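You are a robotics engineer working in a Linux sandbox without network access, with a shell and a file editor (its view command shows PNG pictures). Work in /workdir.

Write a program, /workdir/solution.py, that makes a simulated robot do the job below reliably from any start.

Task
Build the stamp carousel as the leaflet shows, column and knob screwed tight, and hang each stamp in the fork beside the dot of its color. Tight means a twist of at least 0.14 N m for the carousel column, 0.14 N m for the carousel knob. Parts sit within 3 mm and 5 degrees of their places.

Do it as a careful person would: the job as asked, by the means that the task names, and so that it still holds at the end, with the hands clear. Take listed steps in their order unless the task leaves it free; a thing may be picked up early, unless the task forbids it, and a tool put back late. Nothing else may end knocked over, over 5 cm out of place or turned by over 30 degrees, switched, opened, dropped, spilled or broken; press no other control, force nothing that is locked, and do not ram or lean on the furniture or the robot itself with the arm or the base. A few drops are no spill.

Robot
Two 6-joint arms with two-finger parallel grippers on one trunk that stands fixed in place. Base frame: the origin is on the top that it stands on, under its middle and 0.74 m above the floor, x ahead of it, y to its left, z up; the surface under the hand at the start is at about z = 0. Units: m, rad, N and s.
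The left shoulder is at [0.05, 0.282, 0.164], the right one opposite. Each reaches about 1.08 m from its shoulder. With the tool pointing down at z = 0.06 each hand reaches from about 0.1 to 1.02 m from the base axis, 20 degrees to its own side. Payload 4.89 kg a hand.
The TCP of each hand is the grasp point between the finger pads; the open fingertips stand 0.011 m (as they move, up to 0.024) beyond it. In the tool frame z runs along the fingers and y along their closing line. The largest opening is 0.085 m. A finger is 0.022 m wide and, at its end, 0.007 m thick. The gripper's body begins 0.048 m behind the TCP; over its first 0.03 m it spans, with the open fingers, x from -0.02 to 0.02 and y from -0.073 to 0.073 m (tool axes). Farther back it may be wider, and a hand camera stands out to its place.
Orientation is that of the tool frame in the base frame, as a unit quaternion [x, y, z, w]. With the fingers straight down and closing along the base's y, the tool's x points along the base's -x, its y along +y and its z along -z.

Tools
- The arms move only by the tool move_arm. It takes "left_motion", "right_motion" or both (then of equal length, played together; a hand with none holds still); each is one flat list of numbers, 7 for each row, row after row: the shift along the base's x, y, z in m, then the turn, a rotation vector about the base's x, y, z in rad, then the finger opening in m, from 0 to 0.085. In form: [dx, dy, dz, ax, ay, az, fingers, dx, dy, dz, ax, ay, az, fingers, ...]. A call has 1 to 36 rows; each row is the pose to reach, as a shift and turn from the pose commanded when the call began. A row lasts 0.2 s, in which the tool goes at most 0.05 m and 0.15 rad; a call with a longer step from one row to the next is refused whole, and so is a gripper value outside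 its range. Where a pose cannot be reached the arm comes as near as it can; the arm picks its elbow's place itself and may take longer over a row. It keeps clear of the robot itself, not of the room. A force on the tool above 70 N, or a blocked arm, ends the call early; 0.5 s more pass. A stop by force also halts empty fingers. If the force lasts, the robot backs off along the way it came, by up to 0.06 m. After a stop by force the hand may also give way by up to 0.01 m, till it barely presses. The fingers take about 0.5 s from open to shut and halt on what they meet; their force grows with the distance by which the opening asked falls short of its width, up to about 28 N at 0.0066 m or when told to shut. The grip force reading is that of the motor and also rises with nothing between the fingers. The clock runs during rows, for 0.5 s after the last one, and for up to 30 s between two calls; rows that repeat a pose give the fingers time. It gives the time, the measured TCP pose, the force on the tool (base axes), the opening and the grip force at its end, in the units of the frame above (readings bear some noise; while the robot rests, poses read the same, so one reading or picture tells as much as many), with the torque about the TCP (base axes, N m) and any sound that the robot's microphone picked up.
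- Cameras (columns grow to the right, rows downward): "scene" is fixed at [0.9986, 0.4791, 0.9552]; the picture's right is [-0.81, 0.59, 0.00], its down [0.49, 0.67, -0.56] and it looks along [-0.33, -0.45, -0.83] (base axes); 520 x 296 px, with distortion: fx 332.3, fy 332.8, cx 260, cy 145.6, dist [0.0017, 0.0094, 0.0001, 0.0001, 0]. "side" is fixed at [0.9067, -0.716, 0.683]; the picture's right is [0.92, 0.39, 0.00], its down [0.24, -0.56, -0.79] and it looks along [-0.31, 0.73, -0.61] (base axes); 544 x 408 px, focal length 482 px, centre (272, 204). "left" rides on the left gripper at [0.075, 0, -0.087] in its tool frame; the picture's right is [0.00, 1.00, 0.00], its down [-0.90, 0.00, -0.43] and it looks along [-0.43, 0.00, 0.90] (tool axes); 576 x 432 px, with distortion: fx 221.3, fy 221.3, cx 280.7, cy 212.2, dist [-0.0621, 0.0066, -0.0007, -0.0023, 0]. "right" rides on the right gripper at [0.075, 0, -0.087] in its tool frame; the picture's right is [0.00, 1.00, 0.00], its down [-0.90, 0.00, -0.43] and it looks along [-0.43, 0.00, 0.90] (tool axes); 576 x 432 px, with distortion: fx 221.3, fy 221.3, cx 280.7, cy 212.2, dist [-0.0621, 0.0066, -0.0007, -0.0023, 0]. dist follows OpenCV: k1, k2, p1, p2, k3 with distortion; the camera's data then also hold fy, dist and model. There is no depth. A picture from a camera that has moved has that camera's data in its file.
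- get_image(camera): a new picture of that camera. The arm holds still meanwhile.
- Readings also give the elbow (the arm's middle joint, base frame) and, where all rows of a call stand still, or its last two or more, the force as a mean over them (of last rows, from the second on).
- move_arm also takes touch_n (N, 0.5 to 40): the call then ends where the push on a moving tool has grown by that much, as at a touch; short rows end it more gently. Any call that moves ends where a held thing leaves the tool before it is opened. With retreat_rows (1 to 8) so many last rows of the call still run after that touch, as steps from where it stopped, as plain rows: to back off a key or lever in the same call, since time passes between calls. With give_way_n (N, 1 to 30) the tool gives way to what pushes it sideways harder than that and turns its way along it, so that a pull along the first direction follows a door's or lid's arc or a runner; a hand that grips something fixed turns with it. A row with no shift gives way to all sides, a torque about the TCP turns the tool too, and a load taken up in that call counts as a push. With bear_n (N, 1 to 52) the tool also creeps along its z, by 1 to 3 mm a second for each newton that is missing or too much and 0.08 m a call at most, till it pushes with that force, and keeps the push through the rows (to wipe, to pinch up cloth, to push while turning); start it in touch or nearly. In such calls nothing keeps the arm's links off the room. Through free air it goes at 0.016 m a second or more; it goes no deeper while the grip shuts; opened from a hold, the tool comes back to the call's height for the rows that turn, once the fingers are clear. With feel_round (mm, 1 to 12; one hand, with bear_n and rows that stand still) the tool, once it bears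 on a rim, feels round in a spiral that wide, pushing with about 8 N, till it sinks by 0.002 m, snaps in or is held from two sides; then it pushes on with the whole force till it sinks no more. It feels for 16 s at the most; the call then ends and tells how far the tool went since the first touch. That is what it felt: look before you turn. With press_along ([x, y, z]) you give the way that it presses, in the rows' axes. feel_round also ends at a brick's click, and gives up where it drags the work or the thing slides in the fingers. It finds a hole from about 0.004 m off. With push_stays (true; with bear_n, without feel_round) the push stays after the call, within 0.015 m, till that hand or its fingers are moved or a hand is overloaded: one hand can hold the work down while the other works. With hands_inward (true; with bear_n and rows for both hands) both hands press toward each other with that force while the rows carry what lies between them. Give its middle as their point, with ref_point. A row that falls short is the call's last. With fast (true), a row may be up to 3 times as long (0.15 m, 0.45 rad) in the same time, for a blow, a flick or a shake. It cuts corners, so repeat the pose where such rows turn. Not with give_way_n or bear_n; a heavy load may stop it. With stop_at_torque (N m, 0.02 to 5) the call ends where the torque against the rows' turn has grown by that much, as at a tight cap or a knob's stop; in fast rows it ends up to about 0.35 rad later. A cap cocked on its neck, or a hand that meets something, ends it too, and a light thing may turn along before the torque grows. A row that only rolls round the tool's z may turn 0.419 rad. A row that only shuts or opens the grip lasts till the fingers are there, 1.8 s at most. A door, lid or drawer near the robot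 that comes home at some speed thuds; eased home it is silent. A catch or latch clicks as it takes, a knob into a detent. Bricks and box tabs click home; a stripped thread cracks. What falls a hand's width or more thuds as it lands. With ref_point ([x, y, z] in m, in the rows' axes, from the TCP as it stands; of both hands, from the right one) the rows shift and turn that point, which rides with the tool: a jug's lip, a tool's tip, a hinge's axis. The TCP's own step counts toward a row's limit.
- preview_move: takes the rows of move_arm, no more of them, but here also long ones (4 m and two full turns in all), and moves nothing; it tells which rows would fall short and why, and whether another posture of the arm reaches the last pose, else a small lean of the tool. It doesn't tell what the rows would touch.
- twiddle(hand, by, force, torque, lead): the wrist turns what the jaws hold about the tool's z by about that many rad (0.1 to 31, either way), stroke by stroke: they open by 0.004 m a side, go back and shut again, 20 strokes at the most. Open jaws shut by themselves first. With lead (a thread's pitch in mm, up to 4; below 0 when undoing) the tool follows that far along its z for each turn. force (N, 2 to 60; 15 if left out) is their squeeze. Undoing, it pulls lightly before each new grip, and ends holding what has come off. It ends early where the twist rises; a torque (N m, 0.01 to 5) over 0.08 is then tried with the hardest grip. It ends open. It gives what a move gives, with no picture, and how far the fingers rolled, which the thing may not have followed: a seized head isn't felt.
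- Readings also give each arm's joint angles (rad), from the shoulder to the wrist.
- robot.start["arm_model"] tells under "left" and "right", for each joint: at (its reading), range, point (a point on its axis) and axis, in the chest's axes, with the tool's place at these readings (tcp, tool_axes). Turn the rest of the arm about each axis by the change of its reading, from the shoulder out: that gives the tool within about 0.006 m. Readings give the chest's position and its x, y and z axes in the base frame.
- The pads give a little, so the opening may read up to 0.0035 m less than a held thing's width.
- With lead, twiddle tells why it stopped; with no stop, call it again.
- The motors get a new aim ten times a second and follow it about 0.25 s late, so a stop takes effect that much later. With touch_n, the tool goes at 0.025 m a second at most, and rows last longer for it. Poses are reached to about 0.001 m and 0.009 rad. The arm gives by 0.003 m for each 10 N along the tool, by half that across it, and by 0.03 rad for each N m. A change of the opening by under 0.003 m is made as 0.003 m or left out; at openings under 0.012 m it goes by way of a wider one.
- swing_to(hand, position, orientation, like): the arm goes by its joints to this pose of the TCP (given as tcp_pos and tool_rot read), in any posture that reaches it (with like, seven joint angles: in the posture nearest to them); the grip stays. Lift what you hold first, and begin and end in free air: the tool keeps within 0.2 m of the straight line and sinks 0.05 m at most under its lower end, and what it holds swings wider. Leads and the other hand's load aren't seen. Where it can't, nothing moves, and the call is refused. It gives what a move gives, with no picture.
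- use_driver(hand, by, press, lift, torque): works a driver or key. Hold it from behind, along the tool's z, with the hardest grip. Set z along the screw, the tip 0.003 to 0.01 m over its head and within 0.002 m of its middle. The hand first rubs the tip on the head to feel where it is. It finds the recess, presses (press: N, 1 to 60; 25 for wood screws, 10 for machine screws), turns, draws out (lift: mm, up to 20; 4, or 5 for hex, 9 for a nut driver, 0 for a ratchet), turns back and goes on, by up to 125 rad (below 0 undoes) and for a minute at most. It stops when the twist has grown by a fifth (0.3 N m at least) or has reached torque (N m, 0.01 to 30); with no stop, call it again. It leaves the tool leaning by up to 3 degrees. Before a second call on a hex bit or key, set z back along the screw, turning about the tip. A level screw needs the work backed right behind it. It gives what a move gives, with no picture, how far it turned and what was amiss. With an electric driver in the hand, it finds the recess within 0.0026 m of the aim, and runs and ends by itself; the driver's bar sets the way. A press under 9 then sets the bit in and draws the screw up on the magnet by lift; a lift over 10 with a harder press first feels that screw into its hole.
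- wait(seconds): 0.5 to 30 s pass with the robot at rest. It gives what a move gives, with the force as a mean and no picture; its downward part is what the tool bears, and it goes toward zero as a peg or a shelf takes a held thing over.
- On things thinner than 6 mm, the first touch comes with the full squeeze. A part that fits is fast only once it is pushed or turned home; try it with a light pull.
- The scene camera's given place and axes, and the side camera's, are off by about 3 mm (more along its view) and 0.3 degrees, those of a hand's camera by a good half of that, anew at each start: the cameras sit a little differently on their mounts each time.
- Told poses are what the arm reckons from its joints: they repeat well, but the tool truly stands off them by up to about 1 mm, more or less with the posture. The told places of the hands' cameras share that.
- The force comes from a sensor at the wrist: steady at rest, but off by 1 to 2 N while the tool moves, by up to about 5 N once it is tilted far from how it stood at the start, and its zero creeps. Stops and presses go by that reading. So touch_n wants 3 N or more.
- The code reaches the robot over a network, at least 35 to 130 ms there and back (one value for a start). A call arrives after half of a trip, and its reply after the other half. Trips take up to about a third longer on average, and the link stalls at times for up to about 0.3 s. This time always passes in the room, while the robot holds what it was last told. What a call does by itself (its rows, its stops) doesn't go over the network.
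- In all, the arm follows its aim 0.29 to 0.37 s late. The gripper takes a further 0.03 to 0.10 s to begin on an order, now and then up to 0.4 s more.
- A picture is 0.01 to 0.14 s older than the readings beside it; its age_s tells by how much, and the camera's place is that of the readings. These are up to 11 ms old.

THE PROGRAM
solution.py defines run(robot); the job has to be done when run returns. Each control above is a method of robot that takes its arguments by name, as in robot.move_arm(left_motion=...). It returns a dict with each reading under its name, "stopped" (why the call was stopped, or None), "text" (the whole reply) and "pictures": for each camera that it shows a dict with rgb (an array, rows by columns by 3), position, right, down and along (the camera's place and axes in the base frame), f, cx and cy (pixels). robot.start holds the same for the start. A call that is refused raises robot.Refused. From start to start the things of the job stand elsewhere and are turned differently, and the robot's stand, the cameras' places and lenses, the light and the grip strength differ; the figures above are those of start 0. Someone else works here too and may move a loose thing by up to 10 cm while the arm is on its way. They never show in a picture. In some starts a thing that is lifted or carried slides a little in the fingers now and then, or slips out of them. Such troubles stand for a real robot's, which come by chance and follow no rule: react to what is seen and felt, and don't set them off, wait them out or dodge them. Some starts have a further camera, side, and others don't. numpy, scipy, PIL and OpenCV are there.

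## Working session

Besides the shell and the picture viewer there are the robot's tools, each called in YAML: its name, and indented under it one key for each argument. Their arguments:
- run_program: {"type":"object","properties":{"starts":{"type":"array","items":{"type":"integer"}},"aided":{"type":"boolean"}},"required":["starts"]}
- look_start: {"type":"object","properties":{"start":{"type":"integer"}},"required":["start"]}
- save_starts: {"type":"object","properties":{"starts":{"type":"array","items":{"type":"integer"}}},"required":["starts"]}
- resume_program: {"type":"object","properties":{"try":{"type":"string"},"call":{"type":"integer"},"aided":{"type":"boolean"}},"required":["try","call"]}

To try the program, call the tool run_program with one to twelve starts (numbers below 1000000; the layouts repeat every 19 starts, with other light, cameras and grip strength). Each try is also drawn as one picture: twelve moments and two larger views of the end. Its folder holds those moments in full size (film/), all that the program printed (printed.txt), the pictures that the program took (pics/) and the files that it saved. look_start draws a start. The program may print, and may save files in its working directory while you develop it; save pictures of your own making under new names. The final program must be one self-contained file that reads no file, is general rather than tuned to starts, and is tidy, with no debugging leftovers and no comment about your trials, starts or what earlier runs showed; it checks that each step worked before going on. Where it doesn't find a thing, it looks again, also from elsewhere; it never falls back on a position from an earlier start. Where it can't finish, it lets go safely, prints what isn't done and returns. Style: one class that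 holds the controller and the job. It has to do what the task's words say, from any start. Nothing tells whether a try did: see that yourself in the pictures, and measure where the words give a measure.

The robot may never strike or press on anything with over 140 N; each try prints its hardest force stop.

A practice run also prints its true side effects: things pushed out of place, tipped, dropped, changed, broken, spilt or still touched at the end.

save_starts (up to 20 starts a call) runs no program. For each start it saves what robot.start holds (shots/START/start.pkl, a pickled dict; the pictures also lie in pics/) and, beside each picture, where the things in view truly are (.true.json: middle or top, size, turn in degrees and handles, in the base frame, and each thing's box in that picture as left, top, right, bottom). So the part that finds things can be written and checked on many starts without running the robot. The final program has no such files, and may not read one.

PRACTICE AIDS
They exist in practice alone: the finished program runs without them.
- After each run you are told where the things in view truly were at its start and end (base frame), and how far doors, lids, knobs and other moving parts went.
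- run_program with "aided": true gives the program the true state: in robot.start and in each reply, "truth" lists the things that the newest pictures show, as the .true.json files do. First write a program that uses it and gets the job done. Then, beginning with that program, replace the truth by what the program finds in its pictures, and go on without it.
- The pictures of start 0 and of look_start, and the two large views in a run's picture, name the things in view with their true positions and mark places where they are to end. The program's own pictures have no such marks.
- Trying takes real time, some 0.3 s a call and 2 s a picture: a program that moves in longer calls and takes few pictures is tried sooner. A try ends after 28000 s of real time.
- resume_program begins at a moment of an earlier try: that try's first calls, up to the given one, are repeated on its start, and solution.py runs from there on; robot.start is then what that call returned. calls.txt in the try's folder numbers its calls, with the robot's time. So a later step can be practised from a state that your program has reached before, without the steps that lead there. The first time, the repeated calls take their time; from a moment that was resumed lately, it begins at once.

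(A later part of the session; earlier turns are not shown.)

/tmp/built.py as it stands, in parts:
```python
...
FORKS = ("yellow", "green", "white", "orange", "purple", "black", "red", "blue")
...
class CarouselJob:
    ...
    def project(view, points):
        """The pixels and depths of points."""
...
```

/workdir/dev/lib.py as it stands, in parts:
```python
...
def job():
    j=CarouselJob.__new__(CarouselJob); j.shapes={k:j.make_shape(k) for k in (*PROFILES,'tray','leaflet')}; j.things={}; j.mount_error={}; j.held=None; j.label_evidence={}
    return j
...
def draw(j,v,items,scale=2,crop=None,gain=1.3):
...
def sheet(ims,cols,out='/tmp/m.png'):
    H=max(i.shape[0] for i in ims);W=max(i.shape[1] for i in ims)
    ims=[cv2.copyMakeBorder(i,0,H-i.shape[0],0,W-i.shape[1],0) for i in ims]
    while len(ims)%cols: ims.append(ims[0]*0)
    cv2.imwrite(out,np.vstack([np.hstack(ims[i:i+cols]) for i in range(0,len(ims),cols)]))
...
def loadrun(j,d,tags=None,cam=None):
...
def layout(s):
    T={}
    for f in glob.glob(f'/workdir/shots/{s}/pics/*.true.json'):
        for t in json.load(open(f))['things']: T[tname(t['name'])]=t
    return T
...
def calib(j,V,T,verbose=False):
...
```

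```bash
cd /workdir && cat src/20_vision.py src/30_motion.py
```

```text
    # ------------------------------------------------------------------ pictures

    def make_view(self, picture, hand=None, opening=0.0, tool=None):
        """A picture made ready for measuring: its camera, its edges and what the fingers hide."""
        left, _, right = np.linalg.svd(np.array([picture["right"], picture["down"], picture["along"]], float).T)
        told = self.pose(picture["position"])
        told[:3, :3] = left @ right
        rgb = picture["rgb"].astype(np.float32)
        image = cv2.GaussianBlur(rgb @ OPPONENTS, (0, 0), 0.7)
        view = SimpleNamespace(
            hand=hand, told=told, camera=told @ self.mount_error.get(hand, np.eye(4)), rgb=rgb, image=image,
            focal=np.array([picture["f"], picture.get("fy", picture["f"])]), centre=np.array([picture["cx"], picture["cy"]]),
            dist=np.zeros(5) if picture.get("dist") is None else picture["dist"],
            edges=self.edge_field(image), light=cv2.GaussianBlur(image[..., 0], (0, 0), 3) + 30,
            free=np.zeros(image.shape[:2], np.uint8), load=None)
        view.free[3:-3, 3:-3] = 1
        if hand:
            for piece in self.hand_outlines(opening):
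                pixels, _ = self.project(view, self.apply(tool, piece))
                cv2.fillConvexPoly(view.free, cv2.convexHull(np.round(pixels).astype(np.int32)), 0)
            view.free = cv2.erode(view.free, np.ones((5, 5), np.uint8))
        return view

    def hand_outlines(self, opening):
        """Convex pieces, in the tool frame, that cover what a hand's camera sees of the hand."""
        inner, tip = opening / 2, self.fingertip(opening)
        pad = [(inner, tip), (inner + 0.008, tip), (inner + 0.011, tip - 0.037), (inner, tip - 0.037)]
        links = [(inner, tip - 0.037), (inner + 0.01, tip - 0.032), (inner + 0.031, tip - 0.052), (0.066, -0.075), (0.005, -0.075)]
        palm = [(0, -0.06), (0.04, -0.06), (0.04, -0.08), (0, -0.08)]
        return [[(x, side * y, z) for y, z in outline for x in (-width, width)]
                for outline, width in ((pad, 0.0115), (links, 0.014), (palm, 0.025)) for side in (-1, 1)]

    @staticmethod
    def edge_field(image):
        """The squared colour gradient at each pixel, as a vector at twice its angle."""
        along_x, along_y = (cv2.Scharr(image, cv2.CV_32F, *order, scale=1 / 32) for order in ((1, 0), (0, 1)))
        return np.dstack([(along_x ** 2 - along_y ** 2).sum(-1), 2 * (along_x * along_y).sum(-1)])

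    @staticmethod
    def sample(image, pixels, method=cv2.INTER_LINEAR):
        pixels = np.asarray(pixels, np.float32)
        values = cv2.remap(image, pixels.reshape(len(pixels), -1, 2), None, method, borderMode=cv2.BORDER_REPLICATE)
        return values.reshape(pixels.shape[:-1] + image.shape[2:])

    @staticmethod
    def project(view, points):
        """The pixels and depths of points."""
        local = (points - view.camera[:3, 3]) @ view.camera[:3, :3]
        depth = np.maximum(local[..., 2], 1e-3)
        x, y = np.clip(local[..., 0] / depth, -3, 3), np.clip(local[..., 1] / depth, -3, 3)
        k1, k2, p1, p2, k3 = view.dist
        square = x * x + y * y
        limited = np.minimum(square, 4)
        gain = 1 + limited * (k1 + limited * (k2 + limited * k3))
        bent = np.stack([x * gain + 2 * p1 * x * y + p2 * (square + 2 * x * x),
                         y * gain + 2 * p2 * x * y + p1 * (square + 2 * y * y)], -1)
        return bent * view.focal + view.centre, depth

    def in_sight(self, view, points, name):
        """Which points of the named thing neither the hand nor another thing hides in a view."""
        eye = view.camera[:3, 3]
        seen = self.sample(view.free, self.project(view, points)[0], cv2.INTER_NEAREST) > 0
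        for other, thing in self.things.items():
            if other == name or thing.kind == "tray" or not seen.any():
                continue
            pose = view.load if other == self.held and view.load is not None else thing.pose
            shape = self.shapes[thing.kind]
            offset = np.cross(self.unit(points - eye), self.apply(pose, shape.middle) - eye)
            near = seen & (np.linalg.norm(offset, axis=1) < shape.radius + 0.003)
            if near.any():
                seen[near] = ~self.hides(thing.kind, pose, points[near], eye, 0.001)
        return seen

    def outline(self, kind, pose, eye):
        """The points and tangents of those edges of a thing that show from an eye."""
        shape = self.shapes[kind]
        towards = self.unit((eye - pose[:3, 3]) @ pose[:3, :3] - shape.points)
        facing = np.einsum("nfi,ni->nf", shape.normals, towards)
        front = facing > 0
        shows = (front[:, 0] != front[:, 1]) | (shape.creases & (facing.min(1) > 0.1))
        shows &= abs((shape.tangents * towards).sum(1)) < 0.96
        points, tangents = self.apply(pose, shape.points[shows]), shape.tangents[shows] @ pose[:3, :3].T
        clear = ~self.hides(kind, pose, points, eye, -0.0007) if len(points) else []
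        return points[clear], tangents[clear]

    # ------------------------------------------------------------------ fitting shapes to edges

    def match_edges(self, view, name, kind, pose, reach):
        """Pairs a thing's outline with the picture's edges up to `reach` pixels away.

        Gives, for each point of the outline, how its pixel moves across the edge as the point
        moves, how many pixels off the edge lies, how clear the edge is, and the pixels to a metre.
        """
        eye = view.camera[:3, 3]
        points, tangents = self.outline(kind, pose, eye)
        seen = self.in_sight(view, points, name) if len(points) else np.zeros(0, bool)
        if seen.sum() < 6:
            return None
        points, tangents = points[seen], tangents[seen]
        across = self.unit(np.cross(tangents, points - eye))
        pixels, depth = self.project(view, points)
        normals = self.unit(self.project(view, points + 1e-4 * tangents)[0] - pixels)[:, ::-1] * (1, -1)
        gain = ((self.project(view, points + 1e-4 * across)[0] - pixels) * normals).sum(1) / 1e-4
        steps = np.arange(-np.ceil(reach) - 1, np.ceil(reach) + 1.1, 0.5)
        field = self.sample(view.edges, pixels[:, None] + steps[:, None] * normals[:, None], cv2.INTER_CUBIC)
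        doubled = np.c_[normals[:, 0] ** 2 - normals[:, 1] ** 2, 2 * normals[:, 0] * normals[:, 1]]
        strength = np.sqrt(np.maximum(np.einsum("nsi,ni->ns", field, doubled), 0)) / self.sample(view.light, pixels)[:, None]
        before, here, after = strength[:, :-2], strength[:, 1:-1], strength[:, 2:]
        clarity = here / (here + 0.05) * ((here >= before) & (here > after))
        offsets = steps[1:-1] + np.clip(0.25 * (after - before) / (2 * here - before - after + 1e-9), -0.5, 0.5)
        best = np.arange(len(points)), (clarity * np.exp(-(offsets / reach) ** 2)).argmax(1)
        return SimpleNamespace(points=points, slopes=across * gain[:, None], offsets=offsets[best],
                               clarity=clarity[best], scale=view.focal[0] / depth, share=seen.mean())

    @staticmethod
    def robust_step(rows, offsets, weights, prior, pull, tolerance):
        """A least-squares step that gives little heed to stray edges, under a prior."""
        step = np.zeros(rows.shape[1])
        for _ in range(4):
            heed = weights / (1 + ((offsets - rows @ step) / tolerance) ** 2)
            step = np.linalg.solve(rows.T * heed @ rows + prior, rows.T @ (heed * offsets) + prior @ pull)
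        return step

    def fit(self, name, kind, guess, views, spread, reach=0.006):
        """The pose near a guess that fits the views best, and how well it does (0 to 1).

        `spread` tells how far the guess may be off: along x, y, z and about x, y, z.
        """
        pose, moved = guess, np.zeros(6)
        prior = np.diag(1 / np.asarray(spread, float) ** 2)
        middle = self.shapes[kind].middle
        for shrink in (1, 0.7, 0.5, 0.35, 0.25, 0.15, 0.15):
            pivot = self.apply(pose, middle)
            matches = []
            for view in views:
                pixels = np.clip(shrink * reach * view.focal[0] / np.linalg.norm(pivot - view.camera[:3, 3]), 1.5, 14)
                match = self.match_edges(view, name, kind, pose, pixels)
                if match:
                    match.tolerance = np.full(len(match.points), pixels / 2.5)
                    matches.append(match)
            if not matches:
                return guess, 0.0
            points, slopes, offsets, clarity, tolerance, scale = (
                np.concatenate([getattr(match, key) for match in matches])
                for key in ("points", "slopes", "offsets", "clarity", "tolerance", "scale"))
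            rows = np.c_[slopes, np.cross(points - pivot, slopes)]
            step = self.robust_step(rows, offsets, clarity ** 2, prior, -moved, tolerance)
            moved += step
            pose = self.pose(pivot + step[:3], step[3:]) @ self.pose(-pivot) @ pose
        agreement = clarity * np.exp(-((offsets - rows @ step) / (0.8 + 0.0006 * scale)) ** 2)
        return pose, float(np.average(agreement, weights=scale))

    def edge_map(self, name, views, grid, height, cell):
        """The edges of all views as they would lie in a level plane, but for those of other known things."""
        points = np.dstack([grid, np.full(grid.shape[:2], height)]).astype(np.float32)
        total, weights = 0, 0.05
        for view in views:
            pixels, depth = self.project(view, points)
            above = view.camera[2, 3] - height
            image = cv2.GaussianBlur(view.image, (0, 0), max(0.3, 0.4 * cell * view.focal[0] / max(above, 0.05)))
            field = self.edge_field(self.sample(image, pixels)) / self.sample(view.light, pixels)[..., None] ** 2
            free = cv2.erode(self.sample(view.free, pixels, cv2.INTER_NEAREST), np.ones((3, 3), np.uint8))
            weight = free * (max(above, 0) / np.linalg.norm(points - view.camera[:3, 3], axis=-1)) ** 4
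            total = total + field * (weight / (np.linalg.norm(field, axis=-1) + 0.003))[..., None]
            weights = weights + weight
        for other, thing in self.things.items():
            shape = self.shapes[thing.kind]
            near = np.linalg.norm(points - self.apply(thing.pose, shape.middle), axis=-1) < shape.radius + 0.01
            if other not in (name, self.held) and near.any():
                total[near] *= (self.distances(thing.kind, thing.pose, points[near]) > 0.006)[:, None]
        return (total / weights[..., None]).astype(np.float32)

    def candidates(self, name, kind, rests, views, centre, reach, count):
        """Likely poses of a thing that rests in one of the given ways within reach of a centre."""
        radius = self.shapes[kind].radius
        cell = float(np.clip(radius / 25, min(0.0025, reach / 50), 0.008))
        size, border = 2 * int(reach / cell) + 1, int(2 * radius / cell) + 1
        axis = (np.arange(size + 2 * border) - border - size // 2) * cell
        grid = np.dstack(np.meshgrid(axis + centre[0], axis + centre[1]))
        maps, scores = {}, np.zeros((len(rests), size, size), np.float32)
        for score, rest in zip(scores, rests):
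            points, tangents = self.outline(kind, rest, 3 * UP)
            chosen = np.random.default_rng(0).permutation(len(points))[:90]
            for point, angle in zip(points[chosen], self.bearing(tangents[chosen])):
                level = round(point[2] / 0.004)
                if level not in maps:
                    maps[level] = self.edge_map(name, views, grid, level * 0.004, cell)
                column, row = np.round(point[:2] / cell).astype(int) + border
                score -= maps[level][row:row + size, column:column + size] @ np.float32([np.cos(2 * angle), np.sin(2 * angle)])
        best = scores.max(0)
        rows, columns = np.nonzero(best >= cv2.dilate(best, np.ones((7, 7), np.uint8)))
        order = np.argsort(-best[rows, columns])[:count]
        return [self.pose((*grid[row + border, column + border], 0)) @ rests[scores[:, row, column].argmax()]
                for row, column in zip(rows[order], columns[order])]

    def calibrate(self, hand, views):
        """Finds how a hand's camera sits on its mount, from views of the foot from all round."""
        foot, error, total = self.things["foot"].pose, np.eye(4), np.zeros(8)
        prior = np.diag(1 / np.array([0.002] * 3 + [0.003] * 3 + [0.02] * 2) ** 2)
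        for reach in (7, 5, 3.5, 2.5, 2, 1.5, 1.5):
            rows, offsets, weights = [], [], []
            for view in views:
                view.camera = view.told @ error
                match = self.match_edges(view, "foot", "foot", foot, reach)
                if match:
                    axes, eye = view.camera[:3, :3], view.camera[:3, 3]
                    rows.append(np.c_[-match.slopes @ axes, -np.cross(match.points - eye, match.slopes) @ axes, match.slopes[:, :2]])
                    offsets.append(match.offsets)
                    weights.append(match.clarity ** 2)
            step = self.robust_step(np.vstack(rows), np.concatenate(offsets), np.concatenate(weights), prior, -total, reach / 2.5)
            total += step
            error, foot = error @ self.pose(step[:3], step[3:6]), self.pose((*step[6:], 0)) @ foot
        self.mount_error[hand], self.things["foot"].pose = error, foot

    # ------------------------------------------------------------------ the arms and the room round them

    @staticmethod
    def tool_poses(stances):
        stances = np.asarray(stances, float)
        flat = stances.reshape(-1, 6)
        poses = np.tile(np.eye(4), (len(flat), 1, 1))
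        poses[:, :3, :3] = Rotation.from_euler("ZYX", flat[:, 3:]).as_matrix() * (-1, 1, -1)
        poses[:, :3, 3] = flat[:, :3]
        return poses.reshape(stances.shape[:-1] + (4, 4))

    def stances(self, hand, tools):
        """Tool poses as stances, with the yaw wound as the wrist's roll has to take it."""
        flat = np.reshape(tools, (-1, 4, 4))
        angles = Rotation.from_matrix(flat[:, :3, :3] * (-1, 1, -1)).as_euler("ZYX")
        wound = self.arm(hand, flat).wound
        angles[:, 0] = wound + self.wrap(angles[:, 0] - wound)
        return np.c_[flat[:, :3, 3], angles].reshape(np.shape(tools)[:-2] + (6,))

    def tool(self, hand):
        return self.pose(self.state[hand + "_tcp_pos"], Rotation.from_quat(self.state[hand + "_tool_rot"]).as_rotvec())

    def opening(self, hand):
        return float(np.clip(self.state[hand + "_opening"], 0, WIDE_OPEN))

    def arm(self, hand, tools):
        """Inverse kinematics, elbow up: spheres along the links, and whether each pose is in reach."""
        side = 1 if hand == "right" else -1
        shoulder = np.array(SHOULDER) * (1, -side, 1)
        along = tools[:, :3, 2]
        wrist = tools[:, :3, 3] - 0.242 * along
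        span = np.linalg.norm((wrist - shoulder)[:, :2], axis=1)
        swing = self.bearing(wrist - shoulder) - side * np.arcsin(0.134 / np.maximum(span, 0.134))
        ahead = self.heading(swing)
        inward = side * np.cross(UP, ahead)
        pitch_axis = side * self.unit(np.cross(along, inward))
        middle_wrist = wrist - 0.1 * pitch_axis
        first_wrist = middle_wrist - 0.127 * inward
        forward, height = ((first_wrist - shoulder) * ahead).sum(1), first_wrist[:, 2] - shoulder[2]
        stretch = np.hypot(forward, height)
        lift = np.arctan2(height, forward) + np.arccos(np.clip((0.425 ** 2 - 0.392 ** 2 + stretch ** 2) / (0.85 * stretch), -1, 1))
        elbow = shoulder + 0.425 * (np.cos(lift)[:, None] * ahead + np.sin(lift)[:, None] * UP)
        roll = np.arctan2(-(tools[:, :3, 1] * pitch_axis).sum(1), -(tools[:, :3, 0] * pitch_axis).sum(1))
        links = ((shoulder + 0.038 * inward, shoulder + 0.158 * inward, 0.06, 4),
                 (shoulder + 0.138 * inward, elbow + 0.138 * inward, 0.052, 16),
                 (elbow + 0.138 * inward, elbow, 0.06, 3), (elbow, first_wrist, 0.047, 10),
                 (first_wrist - 0.03 * inward, middle_wrist, 0.05, 4), (middle_wrist - 0.04 * pitch_axis, wrist, 0.05, 4),
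                 (wrist - 0.04 * along, wrist + 0.08 * along, 0.05, 4))
        return SimpleNamespace(
            centres=np.concatenate([np.linspace(a, b, count, axis=1) for a, b, _, count in links], 1),
            radii=np.concatenate([np.full(count, radius) for _, _, radius, count in links]), wound=swing + roll,
            in_reach=(span > 0.17) & (stretch > 0.15) & (stretch < 0.79) & (lift < 170 * DEG) & (abs(roll) < 2.98))

    def hand_spheres(self, opening):
        """Rows of (x, y, z, radius) in the tool frame; the first twelve make up the finger pads."""
        inner, tip = opening / 2, self.fingertip(opening)
        pads = [(sx * x, sy * (inner + y), tip - back, radius) for sx in (-1, 1) for sy in (-1, 1)
                for x, y, back, radius in ((0.007, 0.004, 0.004, 0.005), (0.005, 0.005, 0.016, 0.008), (0.005, 0.007, 0.03, 0.009))]
        links = [(0, sy * y, z, radius) for sy in (-1, 1)
                 for y, z, radius in ((inner + 0.01, tip - 0.045, 0.017), (inner + 0.022, tip - 0.054, 0.018), (0.045, -0.072, 0.026))]
        body = [(0, 0, -0.08, 0.036), (0, 0, -0.115, 0.046), (0.075, 0, -0.098, 0.034), (0.045, 0, -0.125, 0.03)]
        return np.array(pads + links + body)

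    def spheres(self, hand, tools, opening):
        """Spheres that cover a hand and its arm at each of these poses."""
        arm, hand_rows = self.arm(hand, tools), self.hand_spheres(opening)
        centres = np.einsum("nij,kj->nki", tools[:, :3, :3], hand_rows[:, :3]) + tools[:, None, :3, 3]
        return np.concatenate([centres, arm.centres], 1), np.r_[hand_rows[:, 3], arm.radii], arm.in_reach

    def clearance(self, hand, tools, opening, ignore=(), other_arm=True):
        """The gap, up to 0.05 m, that an arm and its load leave at each pose; -1 out of reach."""
        flat = np.reshape(tools, (-1, 4, 4))
        centres, radii, in_reach = self.spheres(hand, flat, opening)
        gaps = np.minimum((centres[:, 12:, 2] - radii[12:]).min(1) - TRAY_FLOOR, 0.05)
        if other_arm:
            other = HANDS[hand == "left"]
            others, other_radii, _ = self.spheres(other, self.tool(other)[None], self.opening(other))
            apart = np.linalg.norm(centres[:, 12:, None] - others[0, 12:], axis=-1) - radii[12:, None] - other_radii[12:]
            gaps = np.minimum(gaps, apart.min((1, 2)) - 0.02)
        if self.held and hand == self.holder:
            load = self.apply(self.grip, self.shapes[self.things[self.held].kind].hull)
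            centres = np.concatenate([centres, np.einsum("nij,kj->nki", flat[:, :3, :3], load) + flat[:, None, :3, 3]], 1)
            radii = np.r_[radii, np.full(len(load), 0.002)]
        for name, thing in self.things.items():
            if name == self.held or name in ignore:
                continue
            shape = self.shapes[thing.kind]
            local = (centres - thing.pose[:3, 3]) @ thing.pose[:3, :3] - shape.middle
            which, sphere = np.nonzero((abs(local) - shape.extent).max(-1) < radii + 0.05)
            if len(which):
                np.minimum.at(gaps, which, self.distances(thing.kind, thing.pose, centres[which, sphere]) - radii[sphere])
        return np.where(in_reach, gaps, -1).reshape(np.shape(tools)[:-2])

    # ------------------------------------------------------------------ moving

    @staticmethod
    def steps(start, goal, step, turn):
        """Evenly spaced stances after a start, up to a goal."""
        count = max(np.linalg.norm((goal - start)[:3]) / step, abs(goal - start)[3:].sum() / turn, 1)
        return np.linspace(start, goal, int(np.ceil(count)) + 1)[1:]

    def play(self, hand, tools, **options):
        """Runs the tool through these poses. Tells whether it went on to the end."""
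        while len(tools):
            start = self.tool(hand)
            turns = Rotation.from_matrix(tools[:, :3, :3] @ start[:3, :3].T).as_rotvec()
            count = min(34, np.argmax(np.r_[np.linalg.norm(turns, axis=1) > 2.8, True]))
            rows = np.c_[tools[:count, :3, 3] - start[:3, 3], turns[:count], np.full(count, self.fingers[hand])]
            tools = tools[count:]
            if not len(tools):
                rows = np.vstack([rows, rows[-1], rows[-1]])
            self.state = self.robot.move_arm(**{hand + "_motion": rows.ravel().tolist()}, **options)
            if self.held and hand == self.holder:
                self.things[self.held].pose = self.tool(hand) @ self.grip
            if self.state["stopped"]:
                return False
        return True

    def glide(self, hand, goal, step=0.04, **options):
        """Moves the tool straight to a pose. Tells whether it got there."""
        path = self.steps(*self.stances(hand, [self.tool(hand), goal]), step, 0.13)
        finished = self.play(hand, self.tool_poses(path), **options)
        return finished and np.linalg.norm((self.tool(hand) - goal)[:3, 3]) < 0.004

    def route(self, hand, goal, opening):
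        """The lowest way up, across and down to a pose that leaves room, or None."""
        start, end = self.stances(hand, [self.tool(hand), goal])
        least = min(0.012, self.clearance(hand, np.array([self.tool(hand), goal]), opening).min() - 0.002)
        detours = [np.zeros(2)] + [self.heading(angle)[:2] * 0.15 for angle in np.arange(4) * 90 * DEG]
        for detour, rise in itertools.product(detours, (0, 0.02, 0.04, 0.07, 0.1, 0.15, 0.22, 0.3)):
            corners = np.array([start, start, (start + end) / 2, end, end])
            corners[1:4, 2] = max(start[2], end[2]) + rise
            corners[2, :2] += detour
            corners = corners if detour.any() else np.delete(corners, 2, 0)
            legs = [self.tool_poses(self.steps(a, b, 0.012, 0.1)) for a, b in zip(corners, corners[1:])]
            needs = [least] + [0.012] * (len(legs) - 2) + [least]
            if all(self.clearance(hand, leg, opening).min() > max(need, -0.02) for leg, need in zip(legs, needs)):
                return [self.tool_poses(b) for a, b in zip(corners, corners[1:]) if abs(b - a).max() > 1e-4]
        return None

    def travel(self, hand, goal, opening=None):
        """Takes a hand through free air to a pose; empty fingers take the opening on the way."""
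        corners = self.route(hand, goal, max(self.opening(hand), opening or 0))
        if corners is None:
            raise RuntimeError(f"the {hand} hand has no free way")
        for corner in corners:
            if opening is not None and corner[2, 3] >= max(c[2, 3] for c in corners) - 1e-6:
                self.fingers[hand] = opening
            if not self.glide(hand, corner, 0.03 if self.held else 0.04):
                raise RuntimeError(f"the {hand} hand was held up on its way")
        if opening is not None and abs(self.opening(hand) - opening) > 0.004:
            self.set_fingers(hand, opening)

    def set_fingers(self, hand, opening):
        self.fingers[hand] = opening
        self.state = self.robot.move_arm(**{hand + "_motion": [0, 0, 0, 0, 0, 0, opening] * 3})
```

```bash
cd /workdir && cat dev/lib.py dev/hooks.py dev/exp1.py dev/t1.py
```

```text
import glob,pickle,numpy as np,cv2,time,os
from types import SimpleNamespace
src=''.join(open(f).read() for f in sorted(glob.glob('/workdir/src/[0-8]*.py')))
open('/tmp/built.py','w').write(src)
import sys; sys.path.insert(0,'/tmp')
from built import *
NAMES=dict(paid='red',copy='blue',draft='yellow',posted='green',entered='white',overdue='orange',filed='purple',void='black')
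MOUNT=np.eye(4); MOUNT[:3,3]=[.075,0,-.087]; a=np.array([-.4234,0,.906]); MOUNT[:3,:3]=np.c_[[0,1,0],np.cross(a,[0,1,0]),a]
def job():
    j=CarouselJob.__new__(CarouselJob); j.shapes={k:j.make_shape(k) for k in (*PROFILES,'tray','leaflet')}; j.things={}; j.mount_error={}; j.held=None; j.label_evidence={}
    return j
def tname(n):
    w=n.split()
    return w[1] if w[0]=='carousel' else (n if w[1]=='tray' else NAMES[w[0]])
def loadview(j,f,opening=.085):
    r=pickle.load(open(f,'rb')); c,p=list(r['pictures'].items())[0]
    if c in HANDS:
        v=j.make_view(p); tool=r['tool'] if 'tool' in r else v.told@np.linalg.inv(MOUNT)
        v=j.make_view(p,c,r.get('opening',opening),tool); v.tool=tool
    else: v=j.make_view(p)
    v.raw=p['rgb']; v.truth={tname(t['name']):t for t in r.get('truth',[])}; v.file=f
    return v
def draw(j,v,items,scale=2,crop=None,gain=1.3):
    im=(255*(v.raw[:,:,::-1]/255.)**(1/gain)).astype(np.uint8)
    im=cv2.resize(im,None,fx=scale,fy=scale,interpolation=cv2.INTER_CUBIC)
    cs,_=cv2.findContours(cv2.resize(v.free,None,fx=scale,fy=scale,interpolation=cv2.INTER_NEAREST),cv2.RETR_LIST,cv2.CHAIN_APPROX_SIMPLE); cv2.drawContours(im,cs,-1,(255,128,0),1)
    for name,kind,pose in items:
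        P,T=j.outline(kind,pose,v.camera[:3,3])
        if not len(P): continue
        s=j.in_sight(v,P,name); uv=(j.project(v,P[s])[0]+.5)*scale-.5
        for u in uv: cv2.circle(im,(int(u[0]*16),int(u[1]*16)),12,(255,0,255) if kind!='stamp' else (255,255,0),-1,cv2.LINE_AA,4)
    if crop is not None:
        x0,y0,x1,y1=[int(c*scale) for c in crop]; im=cv2.copyMakeBorder(im,2000,2000,2000,2000,0)[y0+2000:y1+2000,x0+2000:x1+2000]
    return im.copy()
def around(j,v,kind,pose,half):
    c=j.project(v,j.apply(pose,j.shapes[kind].middle)[None])[0][0].round(); return (c[0]-half,c[1]-half,c[0]+half,c[1]+half)
def sheet(ims,cols,out='/tmp/m.png'):
    H=max(i.shape[0] for i in ims);W=max(i.shape[1] for i in ims)
    ims=[cv2.copyMakeBorder(i,0,H-i.shape[0],0,W-i.shape[1],0) for i in ims]
    while len(ims)%cols: ims.append(ims[0]*0)
    cv2.imwrite(out,np.vstack([np.hstack(ims[i:i+cols]) for i in range(0,len(ims),cols)]))
from PIL import Image
def loadrun(j,d,tags=None,cam=None):
    meta=pickle.load(open(f'/workdir/runs/{d}/meta.pkl','rb'))
    files=[f for f in sorted(glob.glob(f'/workdir/runs/{d}/pics/*.png'),key=lambda f:int(os.path.basename(f).split('_')[0])) if not os.path.basename(f).startswith('000')]
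    assert len(files)>=len(meta),(len(files),len(meta))
    V=[]; T={}
    for m,f in zip(meta,files):
        tr={tname(t['name']):t for t in m['truth'] or []}; T.update(tr)
        if tags and m['tag'] not in tags or cam and m['cam']!=cam: continue
        p=dict(m['picture'],rgb=np.array(Image.open(f).convert('RGB')))
        v=j.make_view(p,m['cam'],m['opening'],m['tool']) if m['cam'] in HANDS else j.make_view(p)
        v.raw=p['rgb']; v.truth=tr; v.tag=m['tag']; v.meta=m; v.file=f; v.known=dict(T); V.append(v)
    return V,T
import json
def layout(s):
    T={}
    for f in glob.glob(f'/workdir/shots/{s}/pics/*.true.json'):
        for t in json.load(open(f))['things']: T[tname(t['name'])]=t
    return T
def tpose(j,t): return j.pose((*t['centre'][:2],t['foot_top_z'][0]),t['yaw']*DEG*UP)
def calib(j,V,T,verbose=False):
    for h in HANDS:
        F=[v for v in V if v.hand==h and v.tag=='foot']
        if len(F)<4: continue
        keep=j.things; j.things={'foot':SimpleNamespace(kind='foot',pose=tpose(j,T['foot']))}
        j.calibrate(h,F); e=j.mount_error[h]
        for v in V:
            if v.hand==h: v.camera=v.told@e
        j.foot=getattr(j,'foot',{}); j.foot[h]=j.things['foot'].pose
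        if verbose: print(h,len(F),'cam',(e[:3,3]*1000).round(2),(Rotation.from_matrix(e[:3,:3]).as_rotvec()/DEG).round(2),'foot err',((j.things['foot'].pose[:2,3]-T['foot']['centre'][:2])*1000).round(2))
        j.things=keep
def drawmatch(j,v,name,kind,pose,half=60,size=450,reach=2):
    sc=size/2/half; crop=around(j,v,kind,pose,half); im=draw(j,v,[],sc,crop)
    m=j.match_edges(v,name,kind,pose,reach)
    if m is None: return im
    uv=j.project(v,m.points)[0]; q=j.project(v,m.points+m.slopes*(m.offsets/(m.slopes**2).sum(1))[:,None])[0]
    for a,b,c in zip(uv,q,m.clarity):
        a=((a-crop[:2]+.5)*sc*16).astype(int); b=((b-crop[:2]+.5)*sc*16).astype(int)
        cv2.circle(im,tuple(a),14,(255,0,255),-1,cv2.LINE_AA,4)
        if c>0: cv2.line(im,tuple(a),tuple(b),(0,int(255*min(1,c*1.5)),int(255*(1-c))),1,cv2.LINE_AA,4)
    return im


import pickle, time
NAMES=dict(paid='red',copy='blue',draft='yellow',posted='green',entered='white',overdue='orange',filed='purple',void='black')
def tname(n):
    w=n.split()
    return w[1] if w[0]=='carousel' else (n if w[1]=='tray' else NAMES[w[0]])
class Dev(CarouselJob):
    def __init__(s,robot):
        super().__init__(robot); s.meta=[]; s.T={}; s.note_truth(robot.start)
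    def note_truth(s,r):
        for t in r.get('truth') or []: s.T[tname(t['name'])]=t
    def snap(s,cam,tag):
        r=s.robot.get_image(camera=cam); s.note_truth(r); p=dict(r['pictures'][cam]); p.pop('rgb')
        m=dict(cam=cam,tag=tag,picture=p,truth=r.get('truth'),time=s.state['time'])
        if cam in HANDS: m.update(tool=s.tool(cam),opening=s.opening(cam))
        s.meta.append(m); pickle.dump(s.meta,open('meta.pkl','wb'))
    def from_truth(s):
        for n,t in s.T.items():
            kind='tray' if 'tray' in n else 'stamp' if n in FORKS else n
            if kind=='column' and t['tilt']>20: pose=s.pose((*t['centre'][:2],0)); kind='foot'
            else: pose=s.pose((*t['centre'][:2],t['foot_top_z'][0]),t['yaw']*DEG*UP)
            s.things[n]=SimpleNamespace(kind=kind,pose=pose)
def run(robot):
    j=Dev(robot)
    j.snap('scene','scene')
    home={}
    for h in HANDS:
        t=j.tool(h); w=np.r_[t[:2,3],.62]
        for tilt in (0,40*DEG):
            g=j.tool_poses([0,0,0,0,tilt,0]); g[:3,3]=w+.242*g[:3,2]
            j.glide(h,g); j.snap(h,'over')
            if tilt==0: home[h]=g
        j.glide(h,home[h])
    j.from_truth(); print(sorted(j.T))
    def go(h,st,op=None):
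        st=np.array(st,float); st=np.atleast_2d(st); G=j.tool_poses(st); c=j.clearance(h,G,op or .085)
        for g,cc in zip(G,c):
            if cc>.015:
                try: j.travel(h,g,op); return True
                except RuntimeError as e: print('fail',h,e,j.state['text'][:200]); return False
        print('skip',h,st[0].round(2),c.round(3)); return False
    def aim(p,dist,yaw,tilt=0,side=0,up=0):
        R=j.tool_poses([0,0,0,yaw,tilt,0])[:3,:3]
        d=j.unit(np.array([-.43+.9*up,side,.903+.43*up]))
        return np.r_[p-R@(np.array([.075,0,-.087])+d*dist),yaw,tilt,0]
    def park(h):
        s=1 if h=='left' else -1
        G=j.tool_poses([(x,s*y,.33,0,0,0) for x,y in ((.5,.5),(.55,.4),(.55,.3),(.5,.25),(.6,.1))]); c=j.clearance(h,G,.085)
        j.travel(h,G[np.argmax(np.minimum(c,.02)-.001*np.arange(5))],.085)
    F=np.r_[j.T['foot']['centre'][:2],.015]
    for h in HANDS:
        park(HANDS[h=='left'])
        tray=np.r_[j.T['stamp tray' if h=='left' else 'wheel tray']['centre'][:2],0]
        for yaw in (-135,-45,45,135):
            if go(h,[np.r_[tray+j.heading(a*DEG)*.02+.25*UP,a*DEG,0,0] for a in (yaw,yaw+15,yaw-15)]): j.snap(h,'tray')
        for yaw,dist,tilt,side,up in ((135,.2,0,0,.1),(45,.2,0,0,.1),(-45,.2,0,0,.1),(-135,.2,0,0,.1),(-135,.33,0,.6,.2),(-45,.33,0,-.6,.2),(45,.33,0,.6,.2),(135,.33,0,-.6,.2),(90,.17,25,0,.2),(0,.2,-30,0,.2),(-90,.17,25,0,.2)):
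            if go(h,[aim(F,dist,a*DEG,tilt*DEG,side,up) for a in (yaw,yaw+15,yaw-15)]): j.snap(h,'foot')
        for n in (['column','knob','red','yellow','white','purple','orange','black'] if h=='left' else ['wheel','blue','green']):
            t=j.T[n]; p=np.r_[t['centre'][:2],.135]; y=(t['yaw']-90)*DEG
            ys=sorted(j.wrap(np.array([y,y+np.pi])),key=lambda a:abs(a-j.stances(h,j.tool(h))[3]))
            for a in ys:
                if go(h,[np.r_[p-j.heading(a+e)*.03+dz*UP,a+e,0,0] for dz in (0,.03) for e in (0,.3,-.3)],.085): j.snap(h,n)
    print('time',j.state['time'])
from lib import *
j=job()
def rests(kind):
    yaws=lambda n,span:[j.pose(turn=a*UP) for a in np.arange(n)*span/n]
    if kind=='foot': return [np.eye(4)]
    if kind=='knob': return [j.pose(.003*UP)]
    if kind=='wheel': return [j.pose(.004*UP)@y for y in yaws(15,np.pi/4)]
    if kind=='stamp': return [j.pose(.003*UP)@y for y in yaws(12,np.pi)]
    if kind=='tray': return yaws(60,np.pi)
    if kind=='column': return [j.pose(.004*UP)]+[y@j.pose((-.048,0,.0185),(0,95*DEG,0)) for y in yaws(60,2*np.pi)]
if __name__=='__main__':
  for s in sys.argv[1:]:
    j.mount_error={}; j.things={}; A,T=loadrun(j,f'014_start{s}',['over','scene','tray','foot']); calib(j,A,T)
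    print('== start',s)
    for kind,cnt in (('tray',4),('foot',2),('wheel',2),('stamp',11),('column',4),('knob',4)):
        V=[v for v in A if v.tag in (('over','scene') if kind in('tray','foot') else ('tray',))]
        if not V: continue
        t0=time.time(); C=j.candidates(kind,rests(kind),V,(.45,0),.55,cnt); t1=time.time()
        out=[]
        for c in C:
            p,sc=j.fit('x',kind,c,V,[.01,.01,.002,.01,.01,.2] if kind!='column' else [.01,.01,.003,.05,.05,.2],reach=.005 if kind not in('leaflet','tray') else .012)
            m=j.apply(p,j.shapes[kind].middle)
            n=min(T,key=lambda n:np.linalg.norm(m[:2]-T[n]['centre'][:2])); d=np.linalg.norm(m[:2]-T[n]['centre'][:2])
            out.append(f'{n[:3] if d<.02 else "-"}:{sc*100:.0f}'+(f'({d*1000:.0f})' if .003<d<.02 else ''))
        print(kind,' '.join(out),end=' | ')
    print()
```

View /workdir/start0/pics/000_side.png

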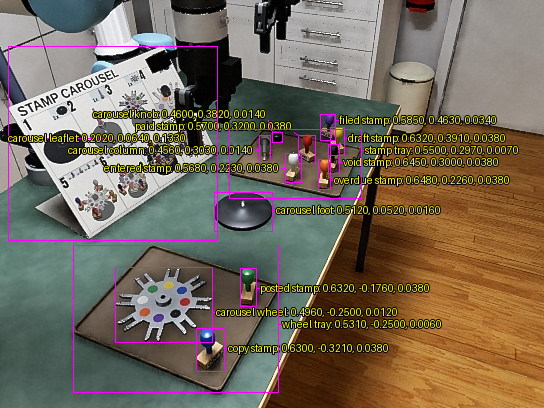

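```bash
cd /workdir && cat dev/t9.py dev/t10.py dev/t5.py && cat tab.py && python - <<'E'
import sys; sys.path.insert(0,'dev')
from lib import *
for s in range(19):
    T=layout(s)
    print(s,' '.join(f"{n[:3] if 'tray' not in n else n[0]+'T'}({t['centre'][0]*100:.0f},{t['centre'][1]*100:.0f})" for n,t in sorted(T.items()) if n in('foot','column','wheel','knob','leaflet','stamp tray','wheel tray')), [n for n in ('foot','column','wheel','knob','leaflet',*FORKS) if n not in T])
E
```

```text
from lib import *
import built
from t1 import rests
j=job(); O=built.OPPONENTS.copy()
for gain in (1,2,3):
  built.OPPONENTS=(O*[1,gain,gain]).astype(np.float32); print('gain',gain)
  for s in (38,39,44,47,48,50,56):
    j.mount_error={}; j.things={}; A,T=loadrun(j,f'014_start{s}',['tray','foot','column']); calib(j,A,T)
    for n,t in T.items():
        if n!='column': j.things[n]=SimpleNamespace(kind='tray' if 'tray' in n else 'stamp' if n in FORKS else n,pose=tpose(j,t))
    V=[v for v in A if v.tag=='tray']; c=np.array(T['column']['centre']); W=[v for v in A if v.tag=='column']
    C=j.candidates('x','column',rests('column'),V,(.45,0),.55,6); o=[]
    for i,p in enumerate(C):
        q,sc=j.fit('x','column',p,V,[.01,.01,.003,.05,.05,.2],.004)
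        d=np.linalg.norm(j.apply(q,(0,0,.048))[:2]-c[:2]); e=''
        if d<.025 and W:
            q,s2=j.fit('x','column',q,W,[.01,.01,.003,.05,.05,.2],.004); e=f'->{s2*100:.0f}({np.linalg.norm(j.apply(q,(0,0,.048))[:2]-c[:2])*1000:.1f})'
        o.append(f'{sc*100:.0f}'+(f'({d*1000:.0f})' if d<.025 else '')+e)
    print(s,' '.join(o))
from lib import *
import built
from t1 import rests
j=job(); ims=[]; built.OPPONENTS=(built.OPPONENTS*[1,2,2]).astype(np.float32)
for s,yaw in ((38,-69),(39,198),(44,30),(56,93),(48,0),(50,0)):
    j.mount_error={}; j.things={}; A,T=loadrun(j,f'014_start{s}',['tray','foot','column'],'left'); calib(j,A,T)
    V=[v for v in A if v.tag=='tray']; c=np.array(T['column']['centre']); W=[v for v in A if v.tag=='column']
    best=max((j.fit('x','column',j.pose((*c[:2],0),y*DEG*UP)@j.pose((-.048,0,.0185),(0,95*DEG,0)),W+V,[.01,.01,.003,.05,.05,.2],.003) for y in range(0,360,10)),key=lambda o:o[1])
    q=best[0]; print(s,round(best[1],2),(j.apply(q,(0,0,.048))-c).round(4),round(j.bearing(q[:3,2])/DEG),T['column']['yaw'],np.degrees(np.arccos(q[2,2])).round(1),T['column']['tilt'],[round(j.fit('x','column',q,[v],[1e-5]*6,.001)[1],2) for v in W+V])
    for v in W: ims.append(drawmatch(j,v,'x','column',q,65))
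sheet(ims,4)
from lib import *
j=job()
yaws=lambda n,span:[j.pose(turn=a*UP) for a in np.arange(n)*span/n]
LF={}
for d in sorted(glob.glob('/workdir/runs/014*')):
    V,T=loadrun(j,os.path.basename(d),['over','scene']); s=int(d.split('start')[1])
    t0=time.time(); C=j.candidates('leaflet',yaws(90,2*np.pi),V,(.3,0),.45,4); out=[]
    for c in C:
        p,sc=j.fit('x','leaflet',c,V,[.02,.02,.001,.001,.001,.1],reach=.015); out.append((sc,p))
    sc,p=max(out,key=lambda o:o[0]); LF[s%19]=p; t=layout(s%19).get('leaflet')
    print(s,[round(o[0],2) for o in out],p[:2,3].round(3),round(j.bearing(p[:3,0])/DEG,1),t and (t['centre'][:2],t['yaw']),round(time.time()-t0,1))
pickle.dump(LF,open('/tmp/LF.pkl','wb'))
j.state=pickle.load(open(f'/workdir/shots/0/start.pkl','rb'))
for s in range(19):
    T=layout(s); t=T.get('leaflet'); P=j.pose((*t['centre'][:2],0),t['yaw']*DEG*UP) if t else LF.get(s)
    if P is None: print(s,'?'); continue
    j.things={'leaflet':SimpleNamespace(kind='leaflet',pose=P)}; o=[]
    for n,t in T.items():
        if 'tray' in n or n=='leaflet': continue
        c=[j.clearance(h,j.tool_poses([(*t['centre'][:2],z,y,0,0) for y in np.arange(8)*.785 for z in ((.03,.13) if n in('knob','wheel','column') else (.07,.16))]),.04,other_arm=False).reshape(8,2).min(1).max() for h in HANDS]
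        if max(c)<.012 or (n=='foot' and min(c)<.012): o.append(f'{n}:{c[0]*1000:.0f}/{c[1]*1000:.0f}')
    print(s,' '.join(o))
import json,glob,pickle
for s in range(19):
    th={}
    for f in glob.glob(f'shots/{s}/pics/*.true.json'):
        for t in json.load(open(f))['things']: th[t['name']]=t
    st=pickle.load(open(f'shots/{s}/start.pkl','rb'))
    print('== start',s,list(st['pictures']),st['left_tcp_pos'],st['right_tcp_pos'],st['chest position'],{c:(p['rgb'].shape,p['f']) for c,p in st['pictures'].items()})
    for n in sorted(th):
        t=th[n]; print('  ',n,t['centre'],t['size'],t['yaw'],t['tilt'],t['foot_top_z'],{k:v for k,v in t.items() if k not in('name','centre','size','yaw','tilt','foot_top_z','box')} or '')
0 col(46,30) foo(51,5) kno(46,38) lea(20,6) sT(55,30) whe(50,-25) wT(53,-25) []
1 col(46,27) foo(47,4) kno(50,37) lea(21,-4) sT(55,30) whe(52,-21) wT(55,-21) []
2 col(42,25) foo(48,2) kno(43,35) lea(19,-3) sT(50,25) whe(44,-25) wT(47,-24) []
3 col(45,32) foo(52,6) kno(50,38) lea(19,6) sT(55,30) whe(51,-21) wT(55,-21) []
4 col(48,30) foo(55,6) kno(46,36) lea(21,1) sT(55,30) whe(49,-18) wT(53,-17) []
5 col(50,32) foo(54,6) kno(45,46) lea(21,3) sT(54,29) whe(51,-19) wT(54,-20) []
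6 col(49,29) foo(50,6) kno(46,40) sT(55,30) whe(50,-24) wT(54,-22) ['leaflet']
7 col(51,27) foo(54,2) kno(52,38) sT(56,29) whe(47,-19) wT(51,-19) ['leaflet']
8 col(47,30) foo(50,5) kno(51,34) sT(55,29) whe(50,-24) wT(54,-24) ['leaflet']
9 col(43,29) foo(46,-1) kno(40,40) lea(20,5) sT(49,24) whe(49,-27) wT(53,-27) []
10 col(43,31) foo(49,5) kno(49,33) lea(20,-3) sT(56,29) whe(49,-25) wT(53,-25) []
11 col(50,28) foo(49,5) kno(52,35) lea(20,4) sT(54,29) whe(52,-23) wT(55,-23) []
12 col(43,26) foo(49,0) kno(47,41) lea(18,1) sT(50,24) whe(47,-23) wT(51,-24) []
13 col(18,14) foo(37,-4) kno(6,22) lea(18,-24) sT(25,18) whe(57,-20) wT(59,-17) []
14 col(51,32) foo(49,4) kno(43,46) lea(23,13) sT(55,30) whe(52,-24) wT(55,-24) []
15 col(43,34) foo(48,3) kno(45,47) sT(55,30) whe(50,-22) wT(53,-23) ['leaflet']
16 col(44,32) foo(51,5) kno(46,38) sT(55,32) whe(52,-24) wT(56,-24) ['leaflet']
17 col(51,28) foo(50,5) kno(46,45) lea(23,-0) sT(56,29) whe(52,-21) wT(55,-20) []
18 col(45,24) foo(53,-3) kno(48,35) lea(23,2) sT(55,20) whe(54,-34) wT(57,-34) []
```

```bash
cd /workdir/dev && cat > t11.py <<'E'
from lib import *
j=job(); ims=[]
for s in (38,39,44,47,48,50,56,40):
    j.mount_error={}; j.things={}; A,T=loadrun(j,f'014_start{s}',['tray','foot','column'],'left'); calib(j,A,T)
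    c=np.array(T['column']['centre']); W=[v for v in A if v.tag=='column']
    print(s,T['column']['centre'],T['column']['yaw'],T['column']['tilt'],T['column']['foot_top_z'],len(W))
    for v in W: 
        u=j.project(v,c[None])[0][0].round(); ims.append(draw(j,v,[],3,(u[0]-65,u[1]-65,u[0]+65,u[1]+65),gain=1.0))
sheet(ims,4)
E
python t11.py
```

```text
38 [0.456, 0.303, 0.014] -145.0 95 [-0.009, 0.036] 2
39 [0.456, 0.273, 0.014] -71.0 95 [-0.009, 0.036] 2
44 [0.487, 0.294, 0.014] 105.0 95 [-0.008, 0.036] 2
47 [0.427, 0.29, 0.014] 172.0 95 [-0.009, 0.036] 0
48 [0.431, 0.306, 0.019] 57.0 89 [0.004, 0.033] 2
50 [0.428, 0.263, 0.014] 54.0 95 [-0.009, 0.036] 2
56 [0.449, 0.24, 0.014] 92.0 96 [-0.005, 0.033] 2
40 [0.425, 0.249, 0.052] 94.0 0 [0.004, 0.101] 2
```

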